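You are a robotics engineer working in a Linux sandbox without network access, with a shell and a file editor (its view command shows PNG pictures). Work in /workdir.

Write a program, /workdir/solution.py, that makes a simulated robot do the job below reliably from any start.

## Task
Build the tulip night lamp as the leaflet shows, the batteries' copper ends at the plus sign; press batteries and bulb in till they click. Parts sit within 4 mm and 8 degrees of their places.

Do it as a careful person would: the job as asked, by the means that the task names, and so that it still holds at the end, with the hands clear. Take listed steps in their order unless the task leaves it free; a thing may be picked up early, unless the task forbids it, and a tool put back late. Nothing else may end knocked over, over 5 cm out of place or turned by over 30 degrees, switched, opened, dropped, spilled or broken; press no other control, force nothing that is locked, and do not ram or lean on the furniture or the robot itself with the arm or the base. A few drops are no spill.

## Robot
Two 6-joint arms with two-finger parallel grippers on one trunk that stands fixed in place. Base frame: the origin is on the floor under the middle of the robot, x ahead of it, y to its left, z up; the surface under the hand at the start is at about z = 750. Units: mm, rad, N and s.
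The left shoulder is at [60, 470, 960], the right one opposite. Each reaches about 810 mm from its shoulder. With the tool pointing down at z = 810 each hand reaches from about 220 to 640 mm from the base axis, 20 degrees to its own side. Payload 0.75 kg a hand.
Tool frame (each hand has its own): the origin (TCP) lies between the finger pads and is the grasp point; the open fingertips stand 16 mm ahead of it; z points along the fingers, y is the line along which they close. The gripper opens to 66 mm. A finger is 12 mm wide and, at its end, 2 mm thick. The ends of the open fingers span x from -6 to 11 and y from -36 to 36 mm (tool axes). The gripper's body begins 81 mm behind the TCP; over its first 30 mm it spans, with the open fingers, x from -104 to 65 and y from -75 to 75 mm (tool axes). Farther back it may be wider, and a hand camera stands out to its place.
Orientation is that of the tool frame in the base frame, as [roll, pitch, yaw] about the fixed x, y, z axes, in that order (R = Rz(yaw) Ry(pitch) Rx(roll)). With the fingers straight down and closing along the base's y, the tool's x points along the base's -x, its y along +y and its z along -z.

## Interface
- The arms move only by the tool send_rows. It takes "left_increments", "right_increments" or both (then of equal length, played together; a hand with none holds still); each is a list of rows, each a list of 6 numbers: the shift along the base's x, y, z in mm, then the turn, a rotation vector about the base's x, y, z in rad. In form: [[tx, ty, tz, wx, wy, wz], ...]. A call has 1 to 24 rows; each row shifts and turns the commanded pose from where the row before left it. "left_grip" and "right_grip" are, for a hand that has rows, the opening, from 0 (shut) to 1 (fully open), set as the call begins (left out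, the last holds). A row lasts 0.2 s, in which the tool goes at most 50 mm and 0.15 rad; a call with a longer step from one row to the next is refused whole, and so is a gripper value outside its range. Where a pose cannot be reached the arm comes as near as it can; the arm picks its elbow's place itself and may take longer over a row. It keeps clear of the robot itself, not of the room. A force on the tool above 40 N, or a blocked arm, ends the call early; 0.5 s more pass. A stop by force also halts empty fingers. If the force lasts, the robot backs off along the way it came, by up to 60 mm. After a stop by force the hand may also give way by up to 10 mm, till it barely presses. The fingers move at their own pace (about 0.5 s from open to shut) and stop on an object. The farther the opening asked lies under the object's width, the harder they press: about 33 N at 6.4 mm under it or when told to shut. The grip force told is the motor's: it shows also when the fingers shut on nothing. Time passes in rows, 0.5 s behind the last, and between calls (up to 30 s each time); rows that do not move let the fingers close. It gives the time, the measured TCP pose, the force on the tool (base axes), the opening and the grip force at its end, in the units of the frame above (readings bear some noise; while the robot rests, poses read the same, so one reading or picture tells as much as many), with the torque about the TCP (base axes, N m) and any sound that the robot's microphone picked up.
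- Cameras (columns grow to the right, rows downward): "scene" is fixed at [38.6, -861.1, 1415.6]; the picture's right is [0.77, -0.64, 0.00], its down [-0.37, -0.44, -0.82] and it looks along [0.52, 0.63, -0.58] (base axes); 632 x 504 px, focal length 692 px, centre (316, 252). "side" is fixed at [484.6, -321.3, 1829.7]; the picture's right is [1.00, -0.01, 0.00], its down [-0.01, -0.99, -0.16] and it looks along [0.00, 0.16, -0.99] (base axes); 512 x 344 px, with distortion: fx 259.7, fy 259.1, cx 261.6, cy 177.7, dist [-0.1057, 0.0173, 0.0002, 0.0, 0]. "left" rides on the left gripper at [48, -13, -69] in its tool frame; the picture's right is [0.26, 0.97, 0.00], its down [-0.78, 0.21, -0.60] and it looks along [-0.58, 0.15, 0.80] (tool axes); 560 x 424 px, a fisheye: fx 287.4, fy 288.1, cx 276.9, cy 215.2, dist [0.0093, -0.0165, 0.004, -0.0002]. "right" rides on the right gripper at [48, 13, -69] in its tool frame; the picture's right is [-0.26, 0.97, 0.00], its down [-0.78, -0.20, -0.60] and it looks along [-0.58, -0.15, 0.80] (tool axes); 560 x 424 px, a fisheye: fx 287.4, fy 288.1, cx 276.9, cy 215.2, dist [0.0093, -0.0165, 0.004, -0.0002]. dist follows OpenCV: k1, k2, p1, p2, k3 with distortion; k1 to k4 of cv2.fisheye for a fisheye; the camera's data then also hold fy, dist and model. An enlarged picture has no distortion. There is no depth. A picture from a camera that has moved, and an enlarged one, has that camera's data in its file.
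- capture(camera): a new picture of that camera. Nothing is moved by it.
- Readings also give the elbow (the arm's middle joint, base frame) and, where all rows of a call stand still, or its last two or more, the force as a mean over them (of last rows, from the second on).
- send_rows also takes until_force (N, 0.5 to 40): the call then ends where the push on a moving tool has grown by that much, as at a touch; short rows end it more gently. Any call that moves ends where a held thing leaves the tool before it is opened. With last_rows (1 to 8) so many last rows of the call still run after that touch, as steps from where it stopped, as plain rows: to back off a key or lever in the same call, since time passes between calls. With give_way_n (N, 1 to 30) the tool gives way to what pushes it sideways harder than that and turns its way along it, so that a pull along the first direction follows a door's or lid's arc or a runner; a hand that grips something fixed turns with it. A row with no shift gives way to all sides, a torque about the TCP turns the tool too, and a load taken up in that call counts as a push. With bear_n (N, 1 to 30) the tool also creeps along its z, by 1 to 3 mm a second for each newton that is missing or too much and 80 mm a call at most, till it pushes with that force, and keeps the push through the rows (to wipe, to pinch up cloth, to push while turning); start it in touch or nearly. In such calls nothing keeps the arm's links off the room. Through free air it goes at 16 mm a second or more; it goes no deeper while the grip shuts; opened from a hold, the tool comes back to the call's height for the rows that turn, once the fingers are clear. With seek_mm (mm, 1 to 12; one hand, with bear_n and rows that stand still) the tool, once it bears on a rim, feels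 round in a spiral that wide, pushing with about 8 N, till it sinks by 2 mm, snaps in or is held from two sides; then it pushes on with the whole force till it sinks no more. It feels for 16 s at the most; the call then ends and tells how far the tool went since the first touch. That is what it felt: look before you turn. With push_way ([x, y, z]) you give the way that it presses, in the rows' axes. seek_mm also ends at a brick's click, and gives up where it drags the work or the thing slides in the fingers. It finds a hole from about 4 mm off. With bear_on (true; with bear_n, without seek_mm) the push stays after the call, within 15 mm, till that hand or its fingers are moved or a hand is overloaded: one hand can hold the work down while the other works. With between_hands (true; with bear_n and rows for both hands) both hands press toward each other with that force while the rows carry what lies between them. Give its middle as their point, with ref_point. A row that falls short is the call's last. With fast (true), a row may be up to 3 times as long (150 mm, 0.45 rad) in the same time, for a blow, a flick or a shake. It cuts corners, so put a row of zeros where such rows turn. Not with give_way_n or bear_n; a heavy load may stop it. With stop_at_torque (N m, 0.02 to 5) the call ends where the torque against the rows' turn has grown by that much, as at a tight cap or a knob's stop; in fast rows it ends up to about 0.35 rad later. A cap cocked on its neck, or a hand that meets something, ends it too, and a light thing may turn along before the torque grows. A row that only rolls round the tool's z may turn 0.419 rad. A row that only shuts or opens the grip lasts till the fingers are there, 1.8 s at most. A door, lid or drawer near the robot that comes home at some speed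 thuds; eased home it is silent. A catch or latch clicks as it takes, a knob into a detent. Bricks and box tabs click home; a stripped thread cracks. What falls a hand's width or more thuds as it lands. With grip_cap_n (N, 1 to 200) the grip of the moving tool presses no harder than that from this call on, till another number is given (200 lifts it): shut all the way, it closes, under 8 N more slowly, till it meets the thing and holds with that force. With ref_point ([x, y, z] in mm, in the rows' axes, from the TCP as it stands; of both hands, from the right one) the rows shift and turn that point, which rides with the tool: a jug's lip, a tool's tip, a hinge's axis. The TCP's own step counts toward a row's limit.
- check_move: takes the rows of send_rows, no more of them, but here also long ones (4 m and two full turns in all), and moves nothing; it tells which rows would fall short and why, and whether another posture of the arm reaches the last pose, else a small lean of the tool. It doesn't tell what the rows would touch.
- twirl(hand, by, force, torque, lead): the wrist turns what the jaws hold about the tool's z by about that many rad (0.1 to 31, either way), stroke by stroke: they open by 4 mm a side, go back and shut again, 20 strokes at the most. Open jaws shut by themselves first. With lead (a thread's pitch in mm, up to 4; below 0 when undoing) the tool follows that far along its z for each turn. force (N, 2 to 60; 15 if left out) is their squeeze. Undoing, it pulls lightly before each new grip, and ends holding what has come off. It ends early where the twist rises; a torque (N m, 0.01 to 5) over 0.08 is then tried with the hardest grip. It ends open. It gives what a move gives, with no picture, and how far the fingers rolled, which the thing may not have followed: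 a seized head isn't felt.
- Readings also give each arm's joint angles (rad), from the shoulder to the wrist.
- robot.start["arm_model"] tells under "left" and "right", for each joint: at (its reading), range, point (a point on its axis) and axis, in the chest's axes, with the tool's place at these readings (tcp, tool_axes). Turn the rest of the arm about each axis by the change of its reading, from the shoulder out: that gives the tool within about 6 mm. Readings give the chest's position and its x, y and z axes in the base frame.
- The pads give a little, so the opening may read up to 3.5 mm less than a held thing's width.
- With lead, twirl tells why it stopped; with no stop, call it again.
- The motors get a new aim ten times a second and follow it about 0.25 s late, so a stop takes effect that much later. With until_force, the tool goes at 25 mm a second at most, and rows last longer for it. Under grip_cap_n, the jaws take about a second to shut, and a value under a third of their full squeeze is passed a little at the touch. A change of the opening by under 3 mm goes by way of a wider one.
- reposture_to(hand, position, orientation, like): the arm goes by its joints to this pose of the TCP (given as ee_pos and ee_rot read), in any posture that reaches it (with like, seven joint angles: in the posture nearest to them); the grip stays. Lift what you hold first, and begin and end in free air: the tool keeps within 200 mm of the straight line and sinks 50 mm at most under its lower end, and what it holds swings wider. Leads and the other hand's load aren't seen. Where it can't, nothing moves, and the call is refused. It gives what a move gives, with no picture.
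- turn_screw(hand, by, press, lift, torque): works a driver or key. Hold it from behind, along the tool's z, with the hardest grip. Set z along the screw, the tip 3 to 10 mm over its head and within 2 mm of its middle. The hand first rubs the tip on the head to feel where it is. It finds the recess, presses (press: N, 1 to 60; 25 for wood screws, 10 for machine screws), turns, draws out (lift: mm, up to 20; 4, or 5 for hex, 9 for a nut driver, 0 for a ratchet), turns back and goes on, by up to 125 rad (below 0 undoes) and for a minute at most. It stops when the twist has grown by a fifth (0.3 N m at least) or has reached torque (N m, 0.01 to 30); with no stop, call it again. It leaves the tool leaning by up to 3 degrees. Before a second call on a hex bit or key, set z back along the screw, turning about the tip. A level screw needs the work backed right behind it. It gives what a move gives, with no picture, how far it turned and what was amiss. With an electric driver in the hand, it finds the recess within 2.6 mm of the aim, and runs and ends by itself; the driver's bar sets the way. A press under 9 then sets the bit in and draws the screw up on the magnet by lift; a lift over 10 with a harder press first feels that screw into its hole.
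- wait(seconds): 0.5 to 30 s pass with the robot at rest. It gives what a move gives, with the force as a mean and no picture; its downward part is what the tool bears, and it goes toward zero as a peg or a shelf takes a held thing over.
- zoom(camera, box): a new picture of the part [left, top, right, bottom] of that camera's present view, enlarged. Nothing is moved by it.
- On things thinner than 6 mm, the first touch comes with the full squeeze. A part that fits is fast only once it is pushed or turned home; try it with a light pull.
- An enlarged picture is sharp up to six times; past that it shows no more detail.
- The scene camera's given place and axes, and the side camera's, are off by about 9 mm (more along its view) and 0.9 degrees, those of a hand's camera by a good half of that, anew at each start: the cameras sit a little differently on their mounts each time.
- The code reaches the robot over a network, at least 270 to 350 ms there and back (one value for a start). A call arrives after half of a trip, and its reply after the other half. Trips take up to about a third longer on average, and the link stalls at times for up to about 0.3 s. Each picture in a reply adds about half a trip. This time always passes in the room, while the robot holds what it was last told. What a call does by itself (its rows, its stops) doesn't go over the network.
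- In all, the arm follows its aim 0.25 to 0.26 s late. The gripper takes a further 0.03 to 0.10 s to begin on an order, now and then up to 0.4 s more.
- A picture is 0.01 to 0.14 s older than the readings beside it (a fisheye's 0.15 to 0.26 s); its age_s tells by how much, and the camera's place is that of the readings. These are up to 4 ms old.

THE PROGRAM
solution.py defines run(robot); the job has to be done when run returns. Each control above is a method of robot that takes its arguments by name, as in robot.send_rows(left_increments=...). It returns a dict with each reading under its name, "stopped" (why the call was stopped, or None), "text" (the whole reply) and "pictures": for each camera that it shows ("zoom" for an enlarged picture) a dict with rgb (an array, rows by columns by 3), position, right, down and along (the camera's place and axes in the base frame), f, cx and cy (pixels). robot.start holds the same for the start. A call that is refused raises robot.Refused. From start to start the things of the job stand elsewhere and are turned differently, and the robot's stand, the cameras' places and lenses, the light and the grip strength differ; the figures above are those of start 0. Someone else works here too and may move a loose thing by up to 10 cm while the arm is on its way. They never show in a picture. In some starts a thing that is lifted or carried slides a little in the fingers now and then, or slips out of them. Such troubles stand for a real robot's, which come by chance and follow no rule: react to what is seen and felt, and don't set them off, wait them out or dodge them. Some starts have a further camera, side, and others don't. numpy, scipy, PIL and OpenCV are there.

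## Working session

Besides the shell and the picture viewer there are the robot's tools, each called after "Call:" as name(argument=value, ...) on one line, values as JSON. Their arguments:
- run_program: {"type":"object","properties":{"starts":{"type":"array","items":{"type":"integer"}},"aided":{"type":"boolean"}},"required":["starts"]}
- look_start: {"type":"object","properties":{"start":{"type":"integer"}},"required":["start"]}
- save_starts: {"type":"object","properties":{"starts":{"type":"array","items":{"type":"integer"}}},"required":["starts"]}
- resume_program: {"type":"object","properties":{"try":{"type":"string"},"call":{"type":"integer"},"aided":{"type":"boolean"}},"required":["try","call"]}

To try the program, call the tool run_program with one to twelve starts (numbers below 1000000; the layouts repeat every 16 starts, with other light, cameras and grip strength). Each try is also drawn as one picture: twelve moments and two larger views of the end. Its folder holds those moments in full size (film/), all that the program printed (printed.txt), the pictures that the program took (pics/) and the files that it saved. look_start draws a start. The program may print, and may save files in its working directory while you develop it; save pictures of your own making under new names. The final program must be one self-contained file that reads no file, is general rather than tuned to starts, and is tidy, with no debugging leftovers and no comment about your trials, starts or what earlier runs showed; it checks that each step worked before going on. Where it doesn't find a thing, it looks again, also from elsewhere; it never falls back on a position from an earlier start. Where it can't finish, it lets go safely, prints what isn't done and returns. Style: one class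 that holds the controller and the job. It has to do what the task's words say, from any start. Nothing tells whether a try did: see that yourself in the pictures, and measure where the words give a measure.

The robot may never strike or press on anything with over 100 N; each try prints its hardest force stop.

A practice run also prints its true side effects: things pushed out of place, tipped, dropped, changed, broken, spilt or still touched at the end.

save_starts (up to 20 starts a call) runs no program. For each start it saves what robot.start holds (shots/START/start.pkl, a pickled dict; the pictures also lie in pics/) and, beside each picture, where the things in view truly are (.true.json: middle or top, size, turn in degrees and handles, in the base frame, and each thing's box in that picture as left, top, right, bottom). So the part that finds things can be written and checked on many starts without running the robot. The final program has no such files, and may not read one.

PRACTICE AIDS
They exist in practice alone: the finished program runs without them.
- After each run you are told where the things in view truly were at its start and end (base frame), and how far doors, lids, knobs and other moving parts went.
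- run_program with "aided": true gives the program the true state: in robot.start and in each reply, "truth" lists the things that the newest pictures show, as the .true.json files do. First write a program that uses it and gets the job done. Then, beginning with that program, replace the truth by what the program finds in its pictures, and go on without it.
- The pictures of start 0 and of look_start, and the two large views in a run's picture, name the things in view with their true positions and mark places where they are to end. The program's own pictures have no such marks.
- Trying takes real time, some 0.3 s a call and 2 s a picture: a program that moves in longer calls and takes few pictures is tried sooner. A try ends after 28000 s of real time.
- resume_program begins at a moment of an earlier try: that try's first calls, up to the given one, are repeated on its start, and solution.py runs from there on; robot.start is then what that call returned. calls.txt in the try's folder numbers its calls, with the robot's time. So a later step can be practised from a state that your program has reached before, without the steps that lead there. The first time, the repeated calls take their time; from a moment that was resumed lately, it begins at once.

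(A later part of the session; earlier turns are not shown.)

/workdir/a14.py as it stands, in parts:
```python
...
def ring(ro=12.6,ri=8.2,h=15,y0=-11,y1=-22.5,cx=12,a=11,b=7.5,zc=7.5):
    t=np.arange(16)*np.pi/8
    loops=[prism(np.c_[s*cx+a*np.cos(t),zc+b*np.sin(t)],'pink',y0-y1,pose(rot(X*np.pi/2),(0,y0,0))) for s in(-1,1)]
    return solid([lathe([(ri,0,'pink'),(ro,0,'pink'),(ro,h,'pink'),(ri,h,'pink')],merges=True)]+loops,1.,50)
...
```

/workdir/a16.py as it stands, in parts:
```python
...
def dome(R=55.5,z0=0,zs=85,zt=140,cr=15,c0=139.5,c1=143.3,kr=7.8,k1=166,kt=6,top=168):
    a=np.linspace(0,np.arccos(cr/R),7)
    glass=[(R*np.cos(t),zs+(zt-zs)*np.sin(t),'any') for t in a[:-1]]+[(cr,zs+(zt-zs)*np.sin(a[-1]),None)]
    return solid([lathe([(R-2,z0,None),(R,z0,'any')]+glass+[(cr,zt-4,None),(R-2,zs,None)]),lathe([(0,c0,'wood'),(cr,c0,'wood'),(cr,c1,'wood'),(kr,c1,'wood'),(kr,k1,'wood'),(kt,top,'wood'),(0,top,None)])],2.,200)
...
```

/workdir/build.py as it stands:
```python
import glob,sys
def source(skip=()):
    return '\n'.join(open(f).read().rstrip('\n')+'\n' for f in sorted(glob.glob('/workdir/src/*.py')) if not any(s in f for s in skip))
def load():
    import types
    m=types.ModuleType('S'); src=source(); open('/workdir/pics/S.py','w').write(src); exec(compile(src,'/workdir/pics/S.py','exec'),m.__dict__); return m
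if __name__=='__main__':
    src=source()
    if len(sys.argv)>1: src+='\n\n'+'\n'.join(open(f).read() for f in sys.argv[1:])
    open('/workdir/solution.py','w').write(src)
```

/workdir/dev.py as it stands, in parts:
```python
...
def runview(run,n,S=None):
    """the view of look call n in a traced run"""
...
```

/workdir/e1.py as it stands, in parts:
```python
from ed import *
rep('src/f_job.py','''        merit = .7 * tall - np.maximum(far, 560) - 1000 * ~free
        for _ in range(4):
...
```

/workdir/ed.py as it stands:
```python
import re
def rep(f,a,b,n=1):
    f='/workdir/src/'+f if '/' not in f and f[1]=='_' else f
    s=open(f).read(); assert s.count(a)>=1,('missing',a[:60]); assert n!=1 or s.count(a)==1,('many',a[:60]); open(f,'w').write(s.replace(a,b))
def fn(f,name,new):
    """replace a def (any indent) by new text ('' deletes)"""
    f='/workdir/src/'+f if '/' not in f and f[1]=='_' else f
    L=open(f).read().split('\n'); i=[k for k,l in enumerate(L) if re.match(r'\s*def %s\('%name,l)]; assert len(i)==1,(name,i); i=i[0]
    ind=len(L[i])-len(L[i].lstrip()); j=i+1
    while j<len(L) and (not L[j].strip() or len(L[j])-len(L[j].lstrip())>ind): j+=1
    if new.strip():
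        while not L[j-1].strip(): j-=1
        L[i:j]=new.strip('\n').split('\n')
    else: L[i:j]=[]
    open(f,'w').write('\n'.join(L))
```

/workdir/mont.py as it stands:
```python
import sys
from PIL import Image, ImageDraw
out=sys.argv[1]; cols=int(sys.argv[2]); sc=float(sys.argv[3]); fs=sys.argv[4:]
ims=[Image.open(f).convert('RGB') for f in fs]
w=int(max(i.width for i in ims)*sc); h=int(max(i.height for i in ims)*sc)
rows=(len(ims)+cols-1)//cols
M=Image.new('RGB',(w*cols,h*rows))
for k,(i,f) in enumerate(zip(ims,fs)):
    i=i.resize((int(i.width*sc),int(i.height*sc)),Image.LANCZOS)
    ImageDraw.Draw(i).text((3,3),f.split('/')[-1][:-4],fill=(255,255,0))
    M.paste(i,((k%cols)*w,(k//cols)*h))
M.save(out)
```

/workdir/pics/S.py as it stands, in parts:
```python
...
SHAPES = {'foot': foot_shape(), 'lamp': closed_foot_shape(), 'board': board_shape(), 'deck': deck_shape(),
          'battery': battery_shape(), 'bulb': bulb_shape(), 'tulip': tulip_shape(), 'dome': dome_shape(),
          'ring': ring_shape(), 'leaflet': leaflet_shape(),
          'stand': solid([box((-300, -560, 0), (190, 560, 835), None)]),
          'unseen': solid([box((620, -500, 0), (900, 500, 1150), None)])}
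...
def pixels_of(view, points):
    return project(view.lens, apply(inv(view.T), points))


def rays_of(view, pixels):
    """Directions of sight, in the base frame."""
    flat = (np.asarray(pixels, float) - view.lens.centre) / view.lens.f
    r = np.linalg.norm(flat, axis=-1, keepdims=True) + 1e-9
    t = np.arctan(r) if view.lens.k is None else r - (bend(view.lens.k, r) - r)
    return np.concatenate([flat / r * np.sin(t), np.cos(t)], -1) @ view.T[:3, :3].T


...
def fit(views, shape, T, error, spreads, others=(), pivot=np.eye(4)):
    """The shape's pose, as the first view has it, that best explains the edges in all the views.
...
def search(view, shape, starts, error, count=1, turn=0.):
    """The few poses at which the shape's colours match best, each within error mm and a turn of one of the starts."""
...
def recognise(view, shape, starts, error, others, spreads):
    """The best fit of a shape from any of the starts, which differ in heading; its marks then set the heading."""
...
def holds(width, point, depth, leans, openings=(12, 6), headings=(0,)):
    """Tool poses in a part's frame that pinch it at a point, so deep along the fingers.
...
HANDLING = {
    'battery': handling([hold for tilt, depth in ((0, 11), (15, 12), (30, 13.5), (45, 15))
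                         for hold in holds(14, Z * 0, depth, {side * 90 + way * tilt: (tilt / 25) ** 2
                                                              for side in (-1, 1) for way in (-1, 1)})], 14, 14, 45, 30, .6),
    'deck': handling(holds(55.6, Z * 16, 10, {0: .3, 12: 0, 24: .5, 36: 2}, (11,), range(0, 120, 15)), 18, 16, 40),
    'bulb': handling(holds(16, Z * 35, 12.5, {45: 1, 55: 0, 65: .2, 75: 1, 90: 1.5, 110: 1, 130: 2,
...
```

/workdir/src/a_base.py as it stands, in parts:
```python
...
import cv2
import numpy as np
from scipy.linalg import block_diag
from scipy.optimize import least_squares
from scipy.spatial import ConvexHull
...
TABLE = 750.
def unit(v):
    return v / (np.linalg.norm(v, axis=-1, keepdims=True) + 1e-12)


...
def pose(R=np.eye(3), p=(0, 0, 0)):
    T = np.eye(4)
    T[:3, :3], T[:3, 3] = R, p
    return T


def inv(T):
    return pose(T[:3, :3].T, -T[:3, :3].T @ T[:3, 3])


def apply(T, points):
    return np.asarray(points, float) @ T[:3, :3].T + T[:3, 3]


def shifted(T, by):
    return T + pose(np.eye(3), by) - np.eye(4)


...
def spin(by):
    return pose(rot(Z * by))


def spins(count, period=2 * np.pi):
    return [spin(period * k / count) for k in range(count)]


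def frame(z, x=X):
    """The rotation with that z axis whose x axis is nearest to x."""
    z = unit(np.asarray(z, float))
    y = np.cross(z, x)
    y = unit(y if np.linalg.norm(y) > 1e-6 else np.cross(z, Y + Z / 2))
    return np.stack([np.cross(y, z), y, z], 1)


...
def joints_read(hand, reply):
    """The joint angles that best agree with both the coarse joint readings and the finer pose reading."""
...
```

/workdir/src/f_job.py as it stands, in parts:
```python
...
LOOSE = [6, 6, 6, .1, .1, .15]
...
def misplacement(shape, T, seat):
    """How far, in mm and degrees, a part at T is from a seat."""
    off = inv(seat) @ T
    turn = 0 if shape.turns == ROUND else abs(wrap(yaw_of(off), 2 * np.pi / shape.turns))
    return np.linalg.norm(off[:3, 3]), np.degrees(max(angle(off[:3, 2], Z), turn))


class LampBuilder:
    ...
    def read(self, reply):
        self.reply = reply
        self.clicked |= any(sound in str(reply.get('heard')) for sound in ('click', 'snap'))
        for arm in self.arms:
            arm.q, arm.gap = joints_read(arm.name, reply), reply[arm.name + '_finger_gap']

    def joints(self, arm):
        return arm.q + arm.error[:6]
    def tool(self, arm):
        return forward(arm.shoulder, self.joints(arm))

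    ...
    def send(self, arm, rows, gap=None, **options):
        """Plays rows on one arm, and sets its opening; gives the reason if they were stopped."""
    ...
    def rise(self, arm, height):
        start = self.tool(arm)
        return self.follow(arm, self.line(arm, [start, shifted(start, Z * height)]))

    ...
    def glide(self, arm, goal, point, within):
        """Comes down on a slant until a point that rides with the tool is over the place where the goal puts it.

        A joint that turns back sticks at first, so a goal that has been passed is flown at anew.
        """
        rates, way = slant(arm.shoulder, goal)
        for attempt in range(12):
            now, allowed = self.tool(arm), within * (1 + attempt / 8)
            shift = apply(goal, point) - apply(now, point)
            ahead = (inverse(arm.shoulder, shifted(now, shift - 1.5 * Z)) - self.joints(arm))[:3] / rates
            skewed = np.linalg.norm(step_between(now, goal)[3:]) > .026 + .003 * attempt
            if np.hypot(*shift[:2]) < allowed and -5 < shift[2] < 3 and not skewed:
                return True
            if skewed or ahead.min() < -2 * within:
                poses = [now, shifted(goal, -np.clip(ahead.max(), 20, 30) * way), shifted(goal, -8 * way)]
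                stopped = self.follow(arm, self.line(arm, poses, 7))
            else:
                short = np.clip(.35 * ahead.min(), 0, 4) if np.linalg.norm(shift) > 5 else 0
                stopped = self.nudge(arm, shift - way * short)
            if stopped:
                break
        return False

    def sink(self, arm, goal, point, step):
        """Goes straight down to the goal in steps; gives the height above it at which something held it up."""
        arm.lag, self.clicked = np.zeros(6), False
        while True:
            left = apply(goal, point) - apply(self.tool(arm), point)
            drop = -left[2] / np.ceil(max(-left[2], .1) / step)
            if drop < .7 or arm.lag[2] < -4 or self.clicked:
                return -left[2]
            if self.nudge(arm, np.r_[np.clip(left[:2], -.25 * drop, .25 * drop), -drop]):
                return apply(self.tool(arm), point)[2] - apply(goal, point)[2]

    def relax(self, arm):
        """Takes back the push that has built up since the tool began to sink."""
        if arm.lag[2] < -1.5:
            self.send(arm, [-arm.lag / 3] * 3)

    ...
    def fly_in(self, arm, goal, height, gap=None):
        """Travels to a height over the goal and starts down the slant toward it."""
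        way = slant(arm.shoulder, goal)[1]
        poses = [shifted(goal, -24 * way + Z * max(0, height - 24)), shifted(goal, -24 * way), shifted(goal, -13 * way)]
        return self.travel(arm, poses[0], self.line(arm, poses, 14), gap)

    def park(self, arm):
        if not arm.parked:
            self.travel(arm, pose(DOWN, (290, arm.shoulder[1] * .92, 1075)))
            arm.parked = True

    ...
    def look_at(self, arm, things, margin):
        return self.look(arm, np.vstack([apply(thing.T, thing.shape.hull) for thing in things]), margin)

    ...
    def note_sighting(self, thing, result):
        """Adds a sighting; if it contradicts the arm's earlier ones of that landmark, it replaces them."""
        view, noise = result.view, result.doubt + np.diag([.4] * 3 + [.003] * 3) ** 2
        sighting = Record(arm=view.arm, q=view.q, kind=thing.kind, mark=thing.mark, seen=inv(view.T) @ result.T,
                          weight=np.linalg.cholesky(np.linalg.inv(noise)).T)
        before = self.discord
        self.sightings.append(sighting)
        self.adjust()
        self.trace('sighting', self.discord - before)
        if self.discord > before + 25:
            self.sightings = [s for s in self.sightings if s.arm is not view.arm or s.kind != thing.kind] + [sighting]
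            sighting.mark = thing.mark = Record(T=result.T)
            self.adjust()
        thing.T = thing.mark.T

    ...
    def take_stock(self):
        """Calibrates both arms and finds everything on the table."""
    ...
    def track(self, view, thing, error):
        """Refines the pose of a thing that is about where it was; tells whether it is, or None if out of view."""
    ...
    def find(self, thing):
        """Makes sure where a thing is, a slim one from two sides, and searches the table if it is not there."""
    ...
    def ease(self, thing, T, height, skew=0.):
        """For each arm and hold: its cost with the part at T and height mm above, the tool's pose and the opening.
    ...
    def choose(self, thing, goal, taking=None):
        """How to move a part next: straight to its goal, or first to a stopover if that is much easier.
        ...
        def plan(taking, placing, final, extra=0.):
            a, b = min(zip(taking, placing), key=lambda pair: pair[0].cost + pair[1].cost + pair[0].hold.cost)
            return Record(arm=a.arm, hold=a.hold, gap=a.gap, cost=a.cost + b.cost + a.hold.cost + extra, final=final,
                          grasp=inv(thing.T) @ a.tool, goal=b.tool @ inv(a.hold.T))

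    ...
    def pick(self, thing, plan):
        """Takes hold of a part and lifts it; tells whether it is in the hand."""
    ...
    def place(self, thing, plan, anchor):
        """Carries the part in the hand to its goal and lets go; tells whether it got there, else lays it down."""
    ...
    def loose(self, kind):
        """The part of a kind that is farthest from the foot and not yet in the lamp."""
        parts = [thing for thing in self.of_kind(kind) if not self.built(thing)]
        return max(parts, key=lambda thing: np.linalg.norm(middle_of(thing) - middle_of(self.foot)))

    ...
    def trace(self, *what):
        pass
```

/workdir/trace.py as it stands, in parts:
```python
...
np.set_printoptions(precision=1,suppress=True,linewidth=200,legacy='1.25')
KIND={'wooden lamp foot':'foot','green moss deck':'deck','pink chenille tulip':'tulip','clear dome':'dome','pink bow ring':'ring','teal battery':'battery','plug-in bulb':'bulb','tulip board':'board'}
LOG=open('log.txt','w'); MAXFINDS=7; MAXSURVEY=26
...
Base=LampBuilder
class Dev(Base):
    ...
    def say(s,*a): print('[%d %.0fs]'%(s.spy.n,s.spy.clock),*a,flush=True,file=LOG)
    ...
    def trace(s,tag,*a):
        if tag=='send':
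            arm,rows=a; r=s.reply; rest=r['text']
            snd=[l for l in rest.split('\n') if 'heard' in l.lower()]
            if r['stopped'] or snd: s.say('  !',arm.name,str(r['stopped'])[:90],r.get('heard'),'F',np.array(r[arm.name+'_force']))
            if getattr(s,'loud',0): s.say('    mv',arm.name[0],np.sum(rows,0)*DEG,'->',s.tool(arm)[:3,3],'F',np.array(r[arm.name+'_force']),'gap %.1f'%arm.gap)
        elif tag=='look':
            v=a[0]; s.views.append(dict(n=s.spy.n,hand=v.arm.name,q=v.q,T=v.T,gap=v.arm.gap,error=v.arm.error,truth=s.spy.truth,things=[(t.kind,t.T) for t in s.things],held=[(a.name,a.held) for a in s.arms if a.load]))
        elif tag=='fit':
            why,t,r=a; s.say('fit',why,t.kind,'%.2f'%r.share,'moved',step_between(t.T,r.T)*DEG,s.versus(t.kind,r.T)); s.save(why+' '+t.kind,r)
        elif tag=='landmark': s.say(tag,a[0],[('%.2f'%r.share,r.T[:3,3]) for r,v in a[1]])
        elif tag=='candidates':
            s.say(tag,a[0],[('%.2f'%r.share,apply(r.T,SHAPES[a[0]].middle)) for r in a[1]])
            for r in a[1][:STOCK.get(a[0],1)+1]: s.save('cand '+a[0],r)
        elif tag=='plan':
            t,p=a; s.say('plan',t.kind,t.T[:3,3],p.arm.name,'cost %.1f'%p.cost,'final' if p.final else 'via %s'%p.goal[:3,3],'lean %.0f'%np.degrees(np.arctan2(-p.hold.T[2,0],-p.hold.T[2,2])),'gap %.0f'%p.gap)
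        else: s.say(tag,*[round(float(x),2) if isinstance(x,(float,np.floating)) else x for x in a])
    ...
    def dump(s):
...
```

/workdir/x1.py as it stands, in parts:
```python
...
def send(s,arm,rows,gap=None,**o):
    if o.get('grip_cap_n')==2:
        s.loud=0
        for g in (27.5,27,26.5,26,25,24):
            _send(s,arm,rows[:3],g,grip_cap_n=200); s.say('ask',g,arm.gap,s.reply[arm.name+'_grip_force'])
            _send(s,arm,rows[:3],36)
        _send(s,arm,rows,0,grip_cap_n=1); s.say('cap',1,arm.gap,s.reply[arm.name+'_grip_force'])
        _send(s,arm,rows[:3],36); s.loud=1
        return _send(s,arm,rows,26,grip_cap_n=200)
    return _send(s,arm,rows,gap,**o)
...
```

```bash
cd /workdir && grep -H -E 'lost|left the tool|thud|fit slid' runs/01[3-9]*/log.txt runs/02*/log.txt | sed 's/runs.//; s/.log.txt//' | cut -c1-175 | sed 's/(right hand): the held thing//; s/the commanded pose is now the//' | head -60; echo; grep -v ' mv ' runs/021_start20/log.txt | awk '/=== install ring/{f=1} f' | cut -c1-130 | head -40
```

```text
018_start11:[327 764s] fit slid ring 0.81 moved [-0.   1.4  1.9  0.2 -0.3 -0.9] vs [-6.8 -2.3  3.3]
018_start11:[338 786s] fit slid ring 0.66 moved [ 0.1 -0.3  7.4 -3.1  0.7 -1.4] vs [-6.1 -1.4  1.1]
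018_start11:[353 824s] fit slid ring 0.47 moved [-0.4 -0.5 -0.2  4.2  0.5 -1.1] vs [-6.8  0.4 -7.1]
018_start11:[356 834s] fit slid ring 0.44 moved [-1.   2.1  8.5 27.7 -1.2 -0.6] vs [-7.4  0.1 -1. ]
018_start11:[366 855s] fit slid ring 0.53 moved [-0.7 -0.9  9.9  6.8 -0.4  0.3] vs [-6.7  0.2  2.2]
018_start11:[369 865s] fit slid ring 0.51 moved [-1.5 -4.   6.5 19.2  1.2 -0.2] vs [-8.2 -6.1  6.4]
019_start11:[341 796s]   ! right None thud F [ 0.1 -0.3  0.8]
020_start11:[330 763s]   ! right stopped in row 3  left the tool;  None F [2.5 0.8 1.4]
020_start11:[332 767s]   ! right stopped in row 3  left the tool;  None F [-1.2 -0.6 -0.3]
021_start17:[413 1023s] fit slid dome 0.86 moved [-26.6 -22.4   2.4  -8.2  10.   -0.3] vs [ 1.8 -6.6  0.4]
021_start17:[417 1040s] fit slid dome 0.79 moved [-13.6  -6.   -0.2  -2.2   5.    0.1] vs [ 1.6 -5.7  0.7]
021_start17:[421 1053s] fit slid dome 0.87 moved [-11.9 -15.1   0.8  -5.7   4.5   0.2] vs [ 1.6 -6.6  0.4]
021_start17:[455 1138s] fit slid dome 0.80 moved [-46.3 -15.3   4.4  -5.8  17.5  -1.5] vs [ 1.1 -6.3  0.6]
021_start17:[518 1294s] fit slid dome 0.81 moved [-0.2 -0.3 -0.  -0.1  0.1 -0.1] vs [ 1.5 -6.4  1. ]
021_start17:[606 1504s] fit slid dome 0.93 moved [ -4.7 -12.3   0.8  -4.7   1.8   0.1] vs [ 1.  -6.8  0.4]
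021_start19:[154 421s] fit slid battery 0.68 moved [-1.5  3.7 -5.5  7.3  5.9  1.2] vs [ 0.6  4.2 -5.2]
021_start19:[388 956s]   ! right stopped in row 3  left the tool;  None F [-0.4 -1.2  0.4]
021_start19:[414 1011s]   ! right stopped in row 1  left the tool;  None F [-0.3  1.5  0.7]
021_start19:[414 1011s] lost ring [ 312.4 -198.7  750.2]
021_start20:[460 1182s] fit slid ring 0.88 moved [-0.2  1.   0.5  0.5  0.4 -0.6] vs [10.8  4.3  2.4]
021_start22:[190 503s] fit slid battery 0.29 moved [-4.6  8.8  5.6 17.6 10.   0.3] vs [-7.  -0.4  4.8]
021_start22:[192 509s] fit slid battery 0.34 moved [-4.9  9.   2.3  8.1  4.5  0.3] vs [-7.8 -0.5  2.3]
021_start22:[194 516s] fit slid battery 0.36 moved [ -4.1  10.6 -10.5 -20.1 -11.2  -2.7] vs [ -6.3   1.4 -11.4]
021_start22:[196 523s] fit slid battery 0.20 moved [-0.5 -0.   6.1  3.7  2.2 -1.3] vs [-3.5 -9.   5.7]
021_start22:[423 1051s] fit slid dome 0.81 moved [-35.6 -20.6   4.7  -7.6  13.2   0. ] vs [-6.3 -3.2 -0. ]
021_start22:[437 1086s] fit slid dome 0.74 moved [-32.3 -20.4   8.6  -7.   11.    0.9] vs [-5.4 -4.3 -1.1]
021_start26:[524 1305s] fit slid ring 0.09 moved [  2.8   0.   -9.9 -23.2   2.4   0.8] vs [ 162.4 -203.4  219.7]
021_start26:[528 1320s] fit slid ring 0.09 moved [  4.  -13.8  -7.3 -26.7   5.1  -0.4] vs [ 160.4 -231.7  201.9]

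[432 1105s] === install ring
[434 1112s] fit find ring 0.90 moved [ 1.7 -2.7 -1.  -0.6 -0.8 -0.1] vs [11.9  5.2  4.1]
[437 1122s] fit track ring 0.92 moved [ 0.5  0.7 -0.2 -0.2 -0.2 -0.2] vs [12.3  5.9  3.8]
[437 1122s] plan ring [ 497.4 -152.4  752.6] right cost 0.6 final lean 15 gap 39
[439 1128s] fit track ring 0.00 moved [-0.2 -0.3  0.1 -0.   0.  -0. ] vs [-58.9  23.5   3.9]
[439 1128s] picked False
[441 1133s] fit find ring 0.00 moved [-18.6  15.7  -3.3   0.    0.   -0. ] vs [-77.3  39.5   0.5]
[443 1133s] fit detect ring 0.82 moved [ 13.3  -8.2  -0.7   0.2  -0.4 -90.5] vs [12.2  5.8  4.5]
[445 1143s] fit find ring 0.90 moved [ 0.6  1.  -0.2  0.2  0.4  0. ] vs [12.9  6.8  4.4]
[448 1152s] fit track ring 0.85 moved [-0.9  0.7 -0.3 -0.1 -0.1  0. ] vs [12.   7.5  4. ]
[448 1152s] plan ring [ 568.1 -168.5  752.8] right cost 1.0 final lean 15 gap 39
[450 1159s] fit track ring 0.91 moved [ 0.5 -1.   0.2 -0.  -0.1  0.1] vs [12.4  6.5  4.2]
[457 1174s] picked True
[460 1182s] fit track dome 0.87 moved [ 0.7 -0.1 -0.6 -0.1  0.1 -0. ] vs [11.7  3.5  0.1]
[460 1182s] fit slid ring 0.88 moved [-0.2  1.   0.5  0.5  0.4 -0.6] vs [10.8  4.3  2.4]
[463 1189s] fit track dome 0.90 moved [ 0.2  0.3  0.1 -0.  -0.  -0. ] vs [11.9  3.9  0.2]
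[463 1189s] fit held ring 0.81 moved [-0.   0.1 -0.  -0.4  0.2  0.3] vs [11.   4.8  2.4]
[472 1204s] sunk -0.2
[474 1206s] fit track dome 0.91 moved [ 0.2 -0.2  0.2 -0.1 -0.  -0. ] vs [12.   3.8  0.5]
[474 1206s] fit held ring 0.79 moved [-0.1  0.6  1.4  1.2  0.5 -0.6] vs [11.3  4.6  2.9]
[474 1206s] seated True 1.39 2.11 False
[476 1213s] placed True
[477 1213s] fit track dome 0.91 moved [-0.3  0.2 -0.7  0.1  0.1  0. ] vs [11.8  2.9 -0.2]
[477 1213s] fit track ring 0.83 moved [-0.2  0.2  0.   0.8 -0.4 -0.3] vs [11.7  4.1  1.7]
[477 1213s] checked True 0.73 0.9
[478 1219s] end cpu 288.340827724
```

```bash
cd /workdir && grep -H -E 'fit held' runs/021*/log.txt | python3 -c "
import sys,re,numpy as np
for l in sys.stdin:
    m=re.search(r'start(\d+).*?\[(\d+) .*held (\w+) ([\d.]+) moved \[(.*?)\]',l); v=np.array(m[5].split(),float)
    if np.linalg.norm(v[:3])>5 or np.linalg.norm(v[3:])>4.5: print(m[1],m[2],m[3],m[4],v)
"; grep -H -E 'fit find' runs/021*/log.txt | python3 -c "
import sys,re,numpy as np
for l in sys.stdin:
    m=re.search(r'start(\d+).*?\[(\d+) .*find (\w+) ([\d.]+) moved \[(.*?)\](?: vs \[(.*?)\])?',l)
    if float(m[4])<.3: print(m[1],m[2],m[3],m[4],m[6],end=' | ')
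"
```

```text
16 146 battery 0.74 [-1.5 -0.3 -0.5 -0.1  5.5 -1.5]
19 306 tulip 0.90 [ 2.8  4.3 -0.4  2.9 -1.6  0.1]
20 161 battery 0.72 [ 0.6  0.2 -0.8 -0.1  5.  -0.4]
20 419 dome 0.94 [-0.7  0.5 -5.6  0.3  0.1 -0.1]
22 492 dome 0.88 [13.6  7.9  0.6  2.9 -5.   0.2]
16 113 battery 0.06 -24.7  54.    7.4 | 16 418 ring 0.00 -176.5  -52.8   -2.2 | 17 436 dome 0.08 -23.3  43.4  32.5 | 19 417 ring 0.00  -17.6   16.8 -185.8 | 19 422 ring 0.00  -17.3   19.5 -180.3 | 20 441 ring 0.00 -77.3  39.5   0.5 | 22 476 dome 0.25 -17.1   4.7   6.3 | 26 396 ring 0.00  54.9  22.9 -14.1 | 26 436 ring 0.00 44.4 25.3 -2.5 | 26 471 ring 0.00  54.9  20.8 -11.1 | 26 546 ring 0.00  -60.8 -152.    12.9 | 26 550 ring 0.00  -59.1 -153.3   14.4 | 26 558 ring 0.18  0.6 24.3  3.5 | 26 600 ring 0.00  -70.4 -120.1   -4.3 | 26 603 ring 0.00  -70.3 -120.3   -9.2 | 31 75 battery 0.08 -13.4 -17.8   3.  | 31 221 battery 0.00 -14.2 -46.3  15.3 | 31 225 battery 0.00 -12.8 -46.1  16.7 | 31 296 battery 0.00  30.4   7.7 -17.6 | 
```

```bash
cd /workdir && awk '/^\[(17[0-9]|18[0-9]|19[0-9]|20[0-9]) /' runs/021_start22/log.txt | cut -c1-140 | tail -n 42; python3 mont.py pics/m.png 4 1 runs/021_start22/f19[0246]*batt* runs/021_start19/f154*batt* runs/021_start20/f419*dome* runs/021_start26/f524*ring* runs/021_start26/f488*ring*
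```

```text
[170 450s] fit find battery 0.87 moved [-1.6 -0.5  1.8 -1.  -0.4 -0.7] vs [-7.  -3.5  1.1]
[173 460s] fit track battery 0.93 moved [ 0.   1.2 -1.3 -0.4  2.1  0.2] vs [-7.  -2.3 -0.2]
[173 460s] plan battery [575.2 -19.  756.8] right cost 16.1 via [ 331.3 -150.6  757. ] lean -45 gap 53
[174 471s]     mv r [ 31.4  13.8 -80.1   6.  -38.1  83.4] -> [568.7 -32.8 795.2] F [2.1 1.  0.9] gap 53.0
[175 472s]     mv r [ 31.4  13.8 -80.1   6.  -38.1  83.4] -> [566.  -28.7 777.8] F [-8.5 -7.   2.5] gap 53.0
[176 472s] fit track battery 0.73 moved [-0.5 -0.2  0.9 -0.1  0.2 -0. ] vs [-7.5 -2.6  0.7]
[177 477s]     mv r [ 6.8 -0.9 13.3  3.  -4.8 -3. ] -> [574.7 -26.8 797.5] F [ 0.6 -0.9  2.1] gap 53.0
[178 479s]     mv r [-2.3 -2.8 -6.4 -0.9  0.9 -0.4] -> [571.  -29.1 789.7] F [-1.1 -0.3  2.6] gap 53.0
[179 480s]     mv r [ 0.8  1.5 -4.4  0.   0.   0. ] -> [568.9 -29.5 781.2] F [-7.7 -4.4  2.3] gap 53.0
[180 481s]     mv r [2.9 2.3 3.1 0.  0.  0. ] -> [573.5 -27.1 784.9] F [-9.2 -6.3  3.2] gap 53.0
[181 483s]     mv r [-0.9 -2.4  6.3  0.5 -0.1  0. ] -> [574.1 -28.2 792.7] F [-4.5 -2.9  2.7] gap 53.0
[182 485s]     mv r [-1.6 -1.4 -1.5  0.1 -0.3 -0.1] -> [572.2 -29.  791.1] F [2.3 1.6 0.7] gap 53.0
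[183 486s]     mv r [-0.4  1.1 -5.2  0.   0.   0. ] -> [571.2 -29.  786.6] F [-5.6 -3.6  2.1] gap 53.0
[184 488s]     mv r [ 0.5  1.7 -8.2  0.   0.   0. ] -> [569.9 -28.5 776.1] F [-7.  -5.4  3.8] gap 53.0
[185 489s]     mv r [ 1.5  1.2 -5.8  0.   0.   0. ] -> [570.9 -27.1 770.1] F [-8.1 -5.6  2.9] gap 53.0
[186 492s]     mv r [0. 0. 0. 0. 0. 0.] -> [571.6 -26.2 770.6] F [-8.1 -5.3  2.5] gap 12.7
[187 494s]     mv r [ 0.9  1.  63.3  0.4 -0.8  0.3] -> [570.2 -27.5 802.9] F [ 0.7  0.8 -3.7] gap 12.7
[187 494s] picked True
[188 500s]     mv r [-233.5 -134.5  -20.6    1.7    4.2   51. ] -> [ 344.6 -167.4  961.7] F [ 6.4  3.1 -1.5] gap 12.7
[189 503s]     mv r [-233.5 -134.5  -20.6    1.7    4.2   51. ] -> [ 338.7 -165.   824.2] F [-2.4 -2.5  2. ] gap 12.7
[190 503s] fit slid battery 0.29 moved [-4.6  8.8  5.6 17.6 10.   0.3] vs [-7.  -0.4  4.8]
[191 509s]     mv r [ -3.4   3.1 -28.8  -2.5  -3.2  -0.7] -> [ 333.5 -160.8  795.7] F [-4.4 -3.1  2.5] gap 12.7
[192 509s] fit slid battery 0.34 moved [-4.9  9.   2.3  8.1  4.5  0.3] vs [-7.8 -0.5  2.3]
[193 516s]     mv r [ 2.  -0.8 -0.2 -0.2 -0.1 -0.2] -> [ 335.1 -162.6  795.2] F [-4.3 -3.7  1.9] gap 12.7
[194 516s] fit slid battery 0.36 moved [ -4.1  10.6 -10.5 -20.1 -11.2  -2.7] vs [ -6.3   1.4 -11.4]
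[195 523s]     mv r [ 0.4  0.9  0.3 -0.2 -0.1  0. ] -> [ 336.4 -160.2  795.4] F [-4.8 -2.1  2.2] gap 12.7
[196 523s] fit slid battery 0.20 moved [-0.5 -0.   6.1  3.7  2.2 -1.3] vs [-3.5 -9.   5.7]
[197 531s]     mv r [-0.9 -1.5 -1.9  0.5 -0.4  0. ] -> [ 334.8 -161.9  793.6] F [-5.1 -3.1  2.2] gap 12.7
[198 533s]     mv r [ 0.5  1.1 -4.5  0.   0.   0. ] -> [ 335.5 -161.3  789. ] F [-4.6 -3.   2.9] gap 12.7
[199 534s]     mv r [-0.2  1.1 -4.5  0.   0.   0. ] -> [ 334.9 -159.9  784.6] F [-4.9 -2.7  2.1] gap 12.7
[200 535s]     mv r [ 0.5  1.1 -4.5  0.   0.   0. ] -> [ 335.4 -159.2  780.7] F [-4.5 -2.6  2.4] gap 12.7
[201 537s]     mv r [-0.   1.1 -4.6  0.   0.   0. ] -> [ 335.9 -158.1  775.6] F [-4.8 -3.3  3.7] gap 12.7
[202 538s]     mv r [-0.5  0.7 -4.4  0.   0.   0. ] -> [ 335.2 -156.8  771.9] F [-4.3 -3.3  2.8] gap 12.7
[203 539s]     mv r [ 0.1 -0.6 -4.7  0.   0.   0. ] -> [ 336.5 -155.8  769.9] F [-7.  -4.2  6.9] gap 12.7
[204 540s]     mv r [-1. -1. -4.  0.  0.  0.] -> [ 337.2 -154.7  769.7] F [-3.2 -3.6 10.2] gap 12.7
[205 542s]     mv r [ 3.   3.6  7.2  0.8 -0.4  0.1] -> [ 337.6 -154.2  770. ] F [-5.3 -2.9  3.6] gap 12.7
[206 544s]     mv r [0. 0. 0. 0. 0. 0.] -> [ 338.1 -153.8  769.7] F [-3.1 -2.6  2.4] gap 36.5
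[207 546s]     mv r [-1.9 -0.9 47.9  0.2 -0.3  0.4] -> [ 336.5 -154.7  806.4] F [ 4.6  3.5 -4.4] gap 36.5
[207 546s] placed False
[209 552s] fit find battery 0.82 moved [-4.7  7.6 -1.2  0.2  0.1 -0.2] vs [-7.4 -1.1 -1. ]
```

View /workdir/pics/m.png

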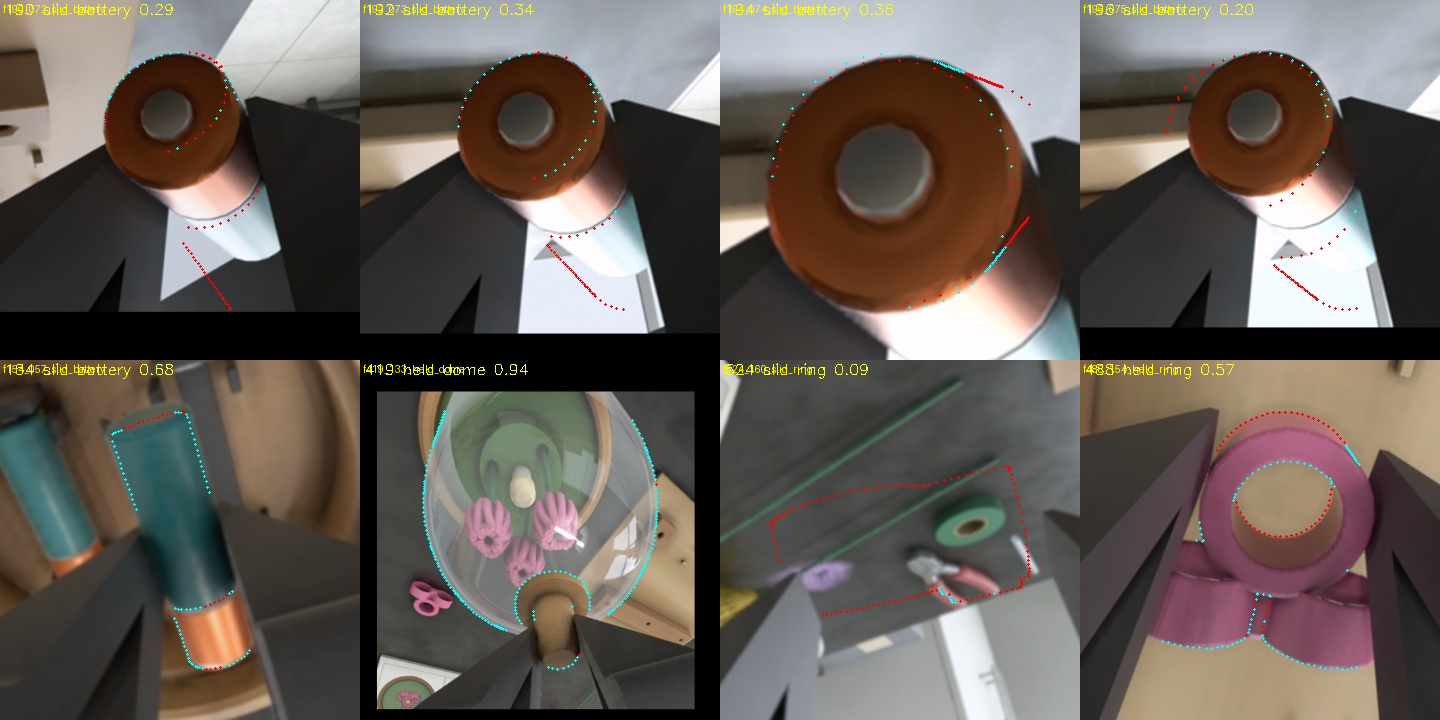

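```bash
cd /workdir && cat > _e.py <<'E'
from ed import *
rep('a_base.py','''def inv(T):
    return pose(T[:3, :3].T, -T[:3, :3].T @ T[:3, 3])


''','')
rep('a_base.py','import numpy as np\n','import numpy as np\nfrom numpy.linalg import inv, norm\n')
import re,glob
for f in glob.glob('src/*.py'):
    s=open(f).read().replace('np.linalg.norm(','norm(').replace('np.linalg.inv(','inv('); open(f,'w').write(s)
rep('f_job.py',"""            arm.q, arm.gap = joints_read(arm.name, reply), reply[arm.name + '_finger_gap']
""","""            arm.q, arm.gap = joints_read(arm.name, reply), reply[arm.name + '_finger_gap']
            arm.push = reply[arm.name + '_force'][2]
""")
rep('f_job.py',"""            if stopped:
                break
        return False""","""            if stopped or arm.push > 9:
                break
        return False""")
rep('f_job.py',"if drop < .7 or arm.lag[2] < -4 or self.clicked:","if drop < .7 or arm.lag[2] < (-4 if arm.push > 5 else -13) or self.clicked:")
E
python3 _e.py && grep -n 'norm\b' src/*.py | grep -v 'norm(' ; cat > ringtest.py <<'E'
def build(s):
    s.take_stock(); ring,dome=s.loose('ring'),s.loose('dome'); style=HANDLING['ring']
    def truth():
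        t=[t for t in s.spy.truth if 'bow ring' in t['name']]; return t and (t[0]['centre'],t[0]['yaw'],t[0]['tilt'],t[0]['size'])
    for W in (27,37):
        Base.find(s,ring); w=min((w for w in s.ease(ring,ring.T,41) if w.hold.width==W),key=lambda w:w.cost+w.hold.cost); arm=w.arm
        s.say('#### width',W,arm.name,w.cost,'lean %.0f'%np.degrees(np.arccos(-w.hold.T[2,2])))
        if w.cost>15: continue
        grasp=inv(ring.T)@w.tool; pads=apply(inv(w.hold.T),w.hold.point); s.park(arm.other)
        s.fly_in(arm,shifted(w.tool,Z*16),30,w.gap)
        for pinch in (1.1,1.8,2.5,3.5,5):
            s.track(s.look_at(arm,[ring],10),ring,4); goal=ring.T@grasp
            ok=s.glide(arm,shifted(goal,Z*16),pads,1.); left=s.sink(arm,goal,pads,10)
            s.send(arm,np.zeros((6,6)),W-pinch); s.send(arm,np.zeros((3,6)),W-pinch) if s.reply['stopped'] else 0
            g=(arm.gap,s.reply[arm.name+'_grip_force']); s.rise(arm,25); s.look_at(arm,[ring],40)
            s.say('pinch',pinch,ok,left,'gap,force',g,'after',arm.gap,s.reply[arm.name+'_grip_force'],truth(),'tool',s.tool(arm)[:3,3])
            s.sink(arm,goal,pads,10); s.relax(arm); s.send(arm,np.zeros((4,6)),w.gap); s.send(arm,np.zeros((3,6)),w.gap); s.rise(arm,30)
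        s.rise(arm,30)
    Base.find(s,dome); dome.T=pose(frame(dome.T[:3,2],ring.T[:3,0]),dome.T[:3,3]); style.holds[:]=[h for h in style.holds if h.width==27]
    for k,pinch in enumerate((2.,2.8,1.5,3.6)):
        style.pinch=pinch; s.say('#### knob',pinch)
        for _ in range(3):
            Base.find(s,ring); goal=dome.T@pose(p=Z*143)@spin(.2*(k%2)); plan=s.choose(ring,goal); s.trace('plan',ring,plan)
            if plan.cost==np.inf: return
            if not s.pick(ring,plan): continue
            s.say('grip',plan.arm.gap,s.reply[plan.arm.name+'_grip_force'])
            ok=s.place(ring,plan,dome if plan.final else None)
            if plan.final:
                ring.T=goal; v=s.look_at(plan.arm,[ring,dome],8); s.track(v,ring,4); s.say('RESULT',pinch,ok,misplacement(ring.shape,ring.T,goal),truth()); break
Dev.build=build
E
python3 build.py trace.py ringtest.py; cat > bench.py <<'E'
from dev import *
import re,os
KIND={'wooden lamp foot':'foot','green moss deck':'deck','pink chenille tulip':'tulip','clear dome':'dome','pink bow ring':'ring','teal battery':'battery','plug-in bulb':'bulb','tulip board':'board'}
def ortho(T):
    u,_,v=np.linalg.svd(T[:3,:3]); return pose(u@v,T[:3,3])
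def cases(run):
    for l in open(f'runs/{run}/log.txt'):
        m=re.match(r'\[(\d+) \S+ fit (\w+) (\w+) ([\d.]+) moved \[(.*?)\](?: vs \[(.*?)\])?',l)
        if m: yield int(m[1]),m[2],m[3],float(m[4]),np.array(m[5].split(),float),(np.array(m[6].split(),float) if m[6] else None)
def aimed(v,level):
    ray=rays_of(v,np.array([280.,280.])); return v.T[:3,3]+ray*(level-v.T[2,3])/ray[2]
if __name__=='__main__':
  for run in sys.argv[1:]:
    out=[]; C=list(cases(run)); off=np.median([c[5] for c in C if c[3]>.8 and c[5] is not None],0); nneg=0
    for n,why,kind,share,moved,vs in C:
        if why not in('detect','find','track') or kind in('lamp','board','foot'): continue
        if share>.85 or share<.2: continue
        v=runview(run,n); shape=SHAPES[kind]; things=[(k,ortho(T)) for k,T in v.rec['things'] if k not in('stand','unseen')]
        if any(abs(np.linalg.det(T[:3,:3])-1)>.002 for k,T in v.rec['things']): continue
        if why=='detect':
            colour,radius,patch=shape.sign; rest,h=shape.rests[0]; offset=apply(rest,patch); place=aimed(v,TABLE+offset[2])
            others=[(SHAPES[k],T) for k,T in things if k!=kind]
            starts=[pose(p=place)@t@shifted(rest,-offset) for t in spins(h)]
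            r=recognise(v,shape,starts,6+radius/3,others,[8,8,8,.07,.07,.15])
        else:
            k0=[i for i,(k,T) in enumerate(things) if k==kind]
            i=min(k0,key=lambda i:np.linalg.norm(pixels_of(v,apply(things[i][1],shape.middle))-280)); T=things[i][1]
            others=[(SHAPES[k],T) for j,(k,T) in enumerate(things) if j!=i]
            r=recognise(v,shape,[T],12,others,LOOSE) if why=='find' else fit([v],shape,T,5,LOOSE,others)
        t=[np.array(t['centre']) for t in v.rec['truth'] if KIND.get(t['name'])==kind]; c=apply(r.T,shape.middle)-off
        ray=unit(c-v.T[:3,3]); d=min([np.linalg.norm(np.cross(c-x,ray))+.3*abs((c-x)@ray) for x in t]+[999])
        out.append(dict(run=run,n=n,why=why,kind=kind,T=r.T,share=r.share,old=share,d=d,others=[(k,T) for k,T in things if any(T is o[1] for o in others)]))
    pickle.dump(out,open(f'pics/bench_{run}.pkl','wb')); print(run,len(out),flush=True)
E
(OMP_NUM_THREADS=1 nohup python3 bench.py 021_start16 021_start17 021_start19 021_start20 021_start21 021_start22 > pics/b1.log 2>&1 &) ; (OMP_NUM_THREADS=1 nohup python3 bench.py 021_start24 021_start25 021_start26 021_start29 021_start30 021_start31 > pics/b2.log 2>&1 &); sleep 45; cat pics/b1.log pics/b2.log
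```

```text
src/a_base.py:13:from numpy.linalg import inv, norm
```

Call:
run_program(starts=[26,19,21,27], aided=true)

```text
start 26: the program ran to its end; ended at 862 s after 406 calls; force stops 0; side effects: none; picture: runs/022_start26/film.png
truly, at the start (base frame, mm): wooden lamp foot middle [585.0, -230.0, 771.0], turned -99.0 degrees; green moss deck middle [410.0, -416.0, 770.0], turned 80.0 degrees; pink chenille tulip middle [478.0, 65.0, 810.0], turned -90.0 degrees; pink chenille tulip middle [478.0, -10.0, 810.0], turned -90.0 degrees; pink chenille tulip middle [478.0, -85.0, 810.0], turned -90.0 degrees; clear dome middle [582.0, -571.0, 840.0], turned 101.0 degrees; pink bow ring middle [374.0, 137.0, 757.0], turned 67.0 degrees; teal battery middle [557.0, 21.0, 757.0], turned -94.0 degrees; teal battery middle [389.0, -199.0, 757.0], turned 72.0 degrees; plug-in bulb middle [433.0, -252.0, 757.0], turned 0.0 degrees; tulip board middle [435.0, -10.0, 764.0], turned -90.0 degrees; green floral tape roll middle [610.0, 245.0, 756.0], turned -90.0 degrees; dome board middle [472.0, -499.0, 754.0], turned -87.0 degrees; spare glue stick middle [575.0, 370.0, 753.0], turned -86.0 degrees
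truly, at the end (base frame, mm): wooden lamp foot middle [585.0, -230.0, 771.0], turned -99.0 degrees; green moss deck middle [410.0, -416.0, 770.0], turned 80.0 degrees; pink chenille tulip middle [480.0, 65.0, 810.0], turned -90.0 degrees; pink chenille tulip middle [480.0, -10.0, 810.0], turned -90.0 degrees; pink chenille tulip middle [481.0, -85.0, 810.0], turned -90.0 degrees; clear dome middle [590.0, -575.0, 839.0], turned 108.0 degrees; pink bow ring middle [437.0, -179.0, 757.0], turned 122.0 degrees; teal battery middle [557.0, 21.0, 757.0], turned -94.0 degrees; teal battery middle [389.0, -199.0, 757.0], turned 72.0 degrees; plug-in bulb middle [433.0, -252.0, 757.0], turned 0.0 degrees; dome board middle [472.0, -499.0, 754.0], turned -87.0 degrees; spare glue stick middle [575.0, 370.0, 753.0], turned -86.0 degrees
truly, parts that move: glue gun trigger turns from 0 (shut) to 22 (open) degrees: -0 at the start, -0 to -0 on the way, -0 at the end
Stopped: the foot is out of sight. Not in the lamp: tulip, deck, dome, battery, bulb, ring.

start 19: the program ran to its end; ended at 1024 s after 461 calls; force stops 0; side effects: none; picture: runs/022_start19/film.png
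truly, at the start (base frame, mm): wooden lamp foot middle [314.0, -198.0, 771.0], turned 130.0 degrees; green moss deck middle [379.0, -483.0, 770.0], turned -87.0 degrees; pink chenille tulip middle [365.0, 118.0, 810.0], turned -94.0 degrees; pink chenille tulip middle [360.0, 43.0, 810.0], turned -94.0 degrees; pink chenille tulip middle [355.0, -31.0, 810.0], turned -94.0 degrees; clear dome middle [539.0, -326.0, 834.0], turned -15.0 degrees; pink bow ring middle [504.0, -23.0, 757.0], turned 175.0 degrees; teal battery middle [444.0, -209.0, 757.0], turned 63.0 degrees; teal battery middle [390.0, 197.0, 757.0], turned 118.0 degrees; plug-in bulb middle [297.0, 10.0, 765.0], turned -7.0 degrees; tulip board middle [317.0, 46.0, 764.0], turned -94.0 degrees; night lamp leaflet middle [710.0, -85.0, 926.0], turned -90.0 degrees; dome board middle [375.0, -490.0, 754.0], turned -99.0 degrees; green floral tape roll middle [510.0, 295.0, 756.0], turned -90.0 degrees
truly, at the end (base frame, mm): wooden lamp foot middle [313.0, -197.0, 771.0], turned 130.0 degrees; green moss deck middle [379.0, -483.0, 770.0], turned -87.0 degrees; pink chenille tulip middle [365.0, 118.0, 810.0], turned -94.0 degrees; pink chenille tulip middle [360.0, 43.0, 810.0], turned -94.0 degrees; pink chenille tulip middle [355.0, -31.0, 810.0], turned -94.0 degrees; clear dome middle [514.0, -219.0, 804.0], turned 52.0 degrees; pink bow ring middle [459.0, -66.0, 757.0], turned -180.0 degrees; teal battery middle [413.0, -193.0, 757.0], turned 63.0 degrees; teal battery middle [390.0, 197.0, 757.0], turned 118.0 degrees; plug-in bulb middle [297.0, 10.0, 765.0], turned -7.0 degrees; dome board middle [374.0, -490.0, 754.0], turned -99.0 degrees; spare glue stick middle [475.0, 420.0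, 753.0], turned -86.0 degrees; pliers middle [548.0, 398.0, 758.0], turned -80.0 degrees; green floral tape roll middle [510.0, 295.0, 756.0], turned -90.0 degrees

start 21: the program ran to its end; ended at 922 s after 409 calls; force stops 0; side effects: lamp bow is still touched; picture: runs/022_start21/film.png
truly, at the start (base frame, mm): wooden lamp foot middle [482.0, -217.0, 771.0], turned 79.0 degrees; green moss deck middle [416.0, -392.0, 770.0], turned 18.0 degrees; pink chenille tulip middle [343.0, 150.0, 810.0], turned -83.0 degrees; pink chenille tulip middle [353.0, 76.0, 810.0], turned -83.0 degrees; pink chenille tulip middle [363.0, 1.0, 810.0], turned -83.0 degrees; clear dome middle [460.0, -567.0, 841.0], turned -18.0 degrees; pink bow ring middle [286.0, -292.0, 757.0], turned -31.0 degrees; teal battery middle [251.0, -169.0, 757.0], turned -81.0 degrees; teal battery middle [412.0, 69.0, 762.0], turned 10.0 degrees; plug-in bulb middle [276.0, 160.0, 765.0], turned 87.0 degrees; tulip board middle [311.0, 70.0, 764.0], turned -83.0 degrees; green floral tape roll middle [510.0, 295.0, 756.0], turned -90.0 degrees; night lamp leaflet middle [721.0, -102.0, 926.0], turned -89.0 degrees; pink pipe cleaner flower middle [608.0, 130.0, 769.0], turned -84.0 degrees; spare glue stick middle [475.0, 420.0, 753.0], turned -86.0 degrees
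truly, at the end (base frame, mm): wooden lamp foot middle [482.0, -217.0, 771.0], turned 79.0 degrees; green moss deck middle [416.0, -392.0, 770.0], turned 18.0 degrees; pink chenille tulip middle [343.0, 150.0, 810.0], turned -83.0 degrees; pink chenille tulip middle [353.0, 76.0, 810.0], turned -83.0 degrees; pink chenille tulip middle [363.0, 1.0, 810.0], turned -83.0 degrees; clear dome middle [450.0, -558.0, 917.0], turned -10.0 degrees; pink bow ring middle [464.0, -564.0, 987.0], turned -19.0 degrees; teal battery middle [251.0, -169.0, 757.0], turned -81.0 degrees; teal battery middle [412.0, 69.0, 762.0], turned 10.0 degrees; plug-in bulb middle [276.0, 160.0, 765.0], turned 87.0 degrees; dome board middle [357.0, -475.0, 754.0], turned -88.0 degrees; tan rubber band middle [601.0, -601.0, 751.0]; white stamen bunch middle [649.0, -577.0, 757.0], turned -90.0 degrees; green stem wire middle [638.0, -631.0, 751.0], turned -90.0 degrees; large lilac petal middle [712.0, -607.0, 766.0], turned -91.0 degrees; glue gun trigger middle [657.0, -750.0, 784.0], turned to -0.0 degrees (shut 0.0, open 22.0)
truly, parts that move: glue gun trigger turns from 0 (shut) to 22 (open) degrees: -0 at the start, -0 to -0 on the way, -0 at the end
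          ^^^^^^^^^^^^^^^^^^^^^^^^^^^^
Exception: dev abort

start 27: the simulator could not run this start; take another
```

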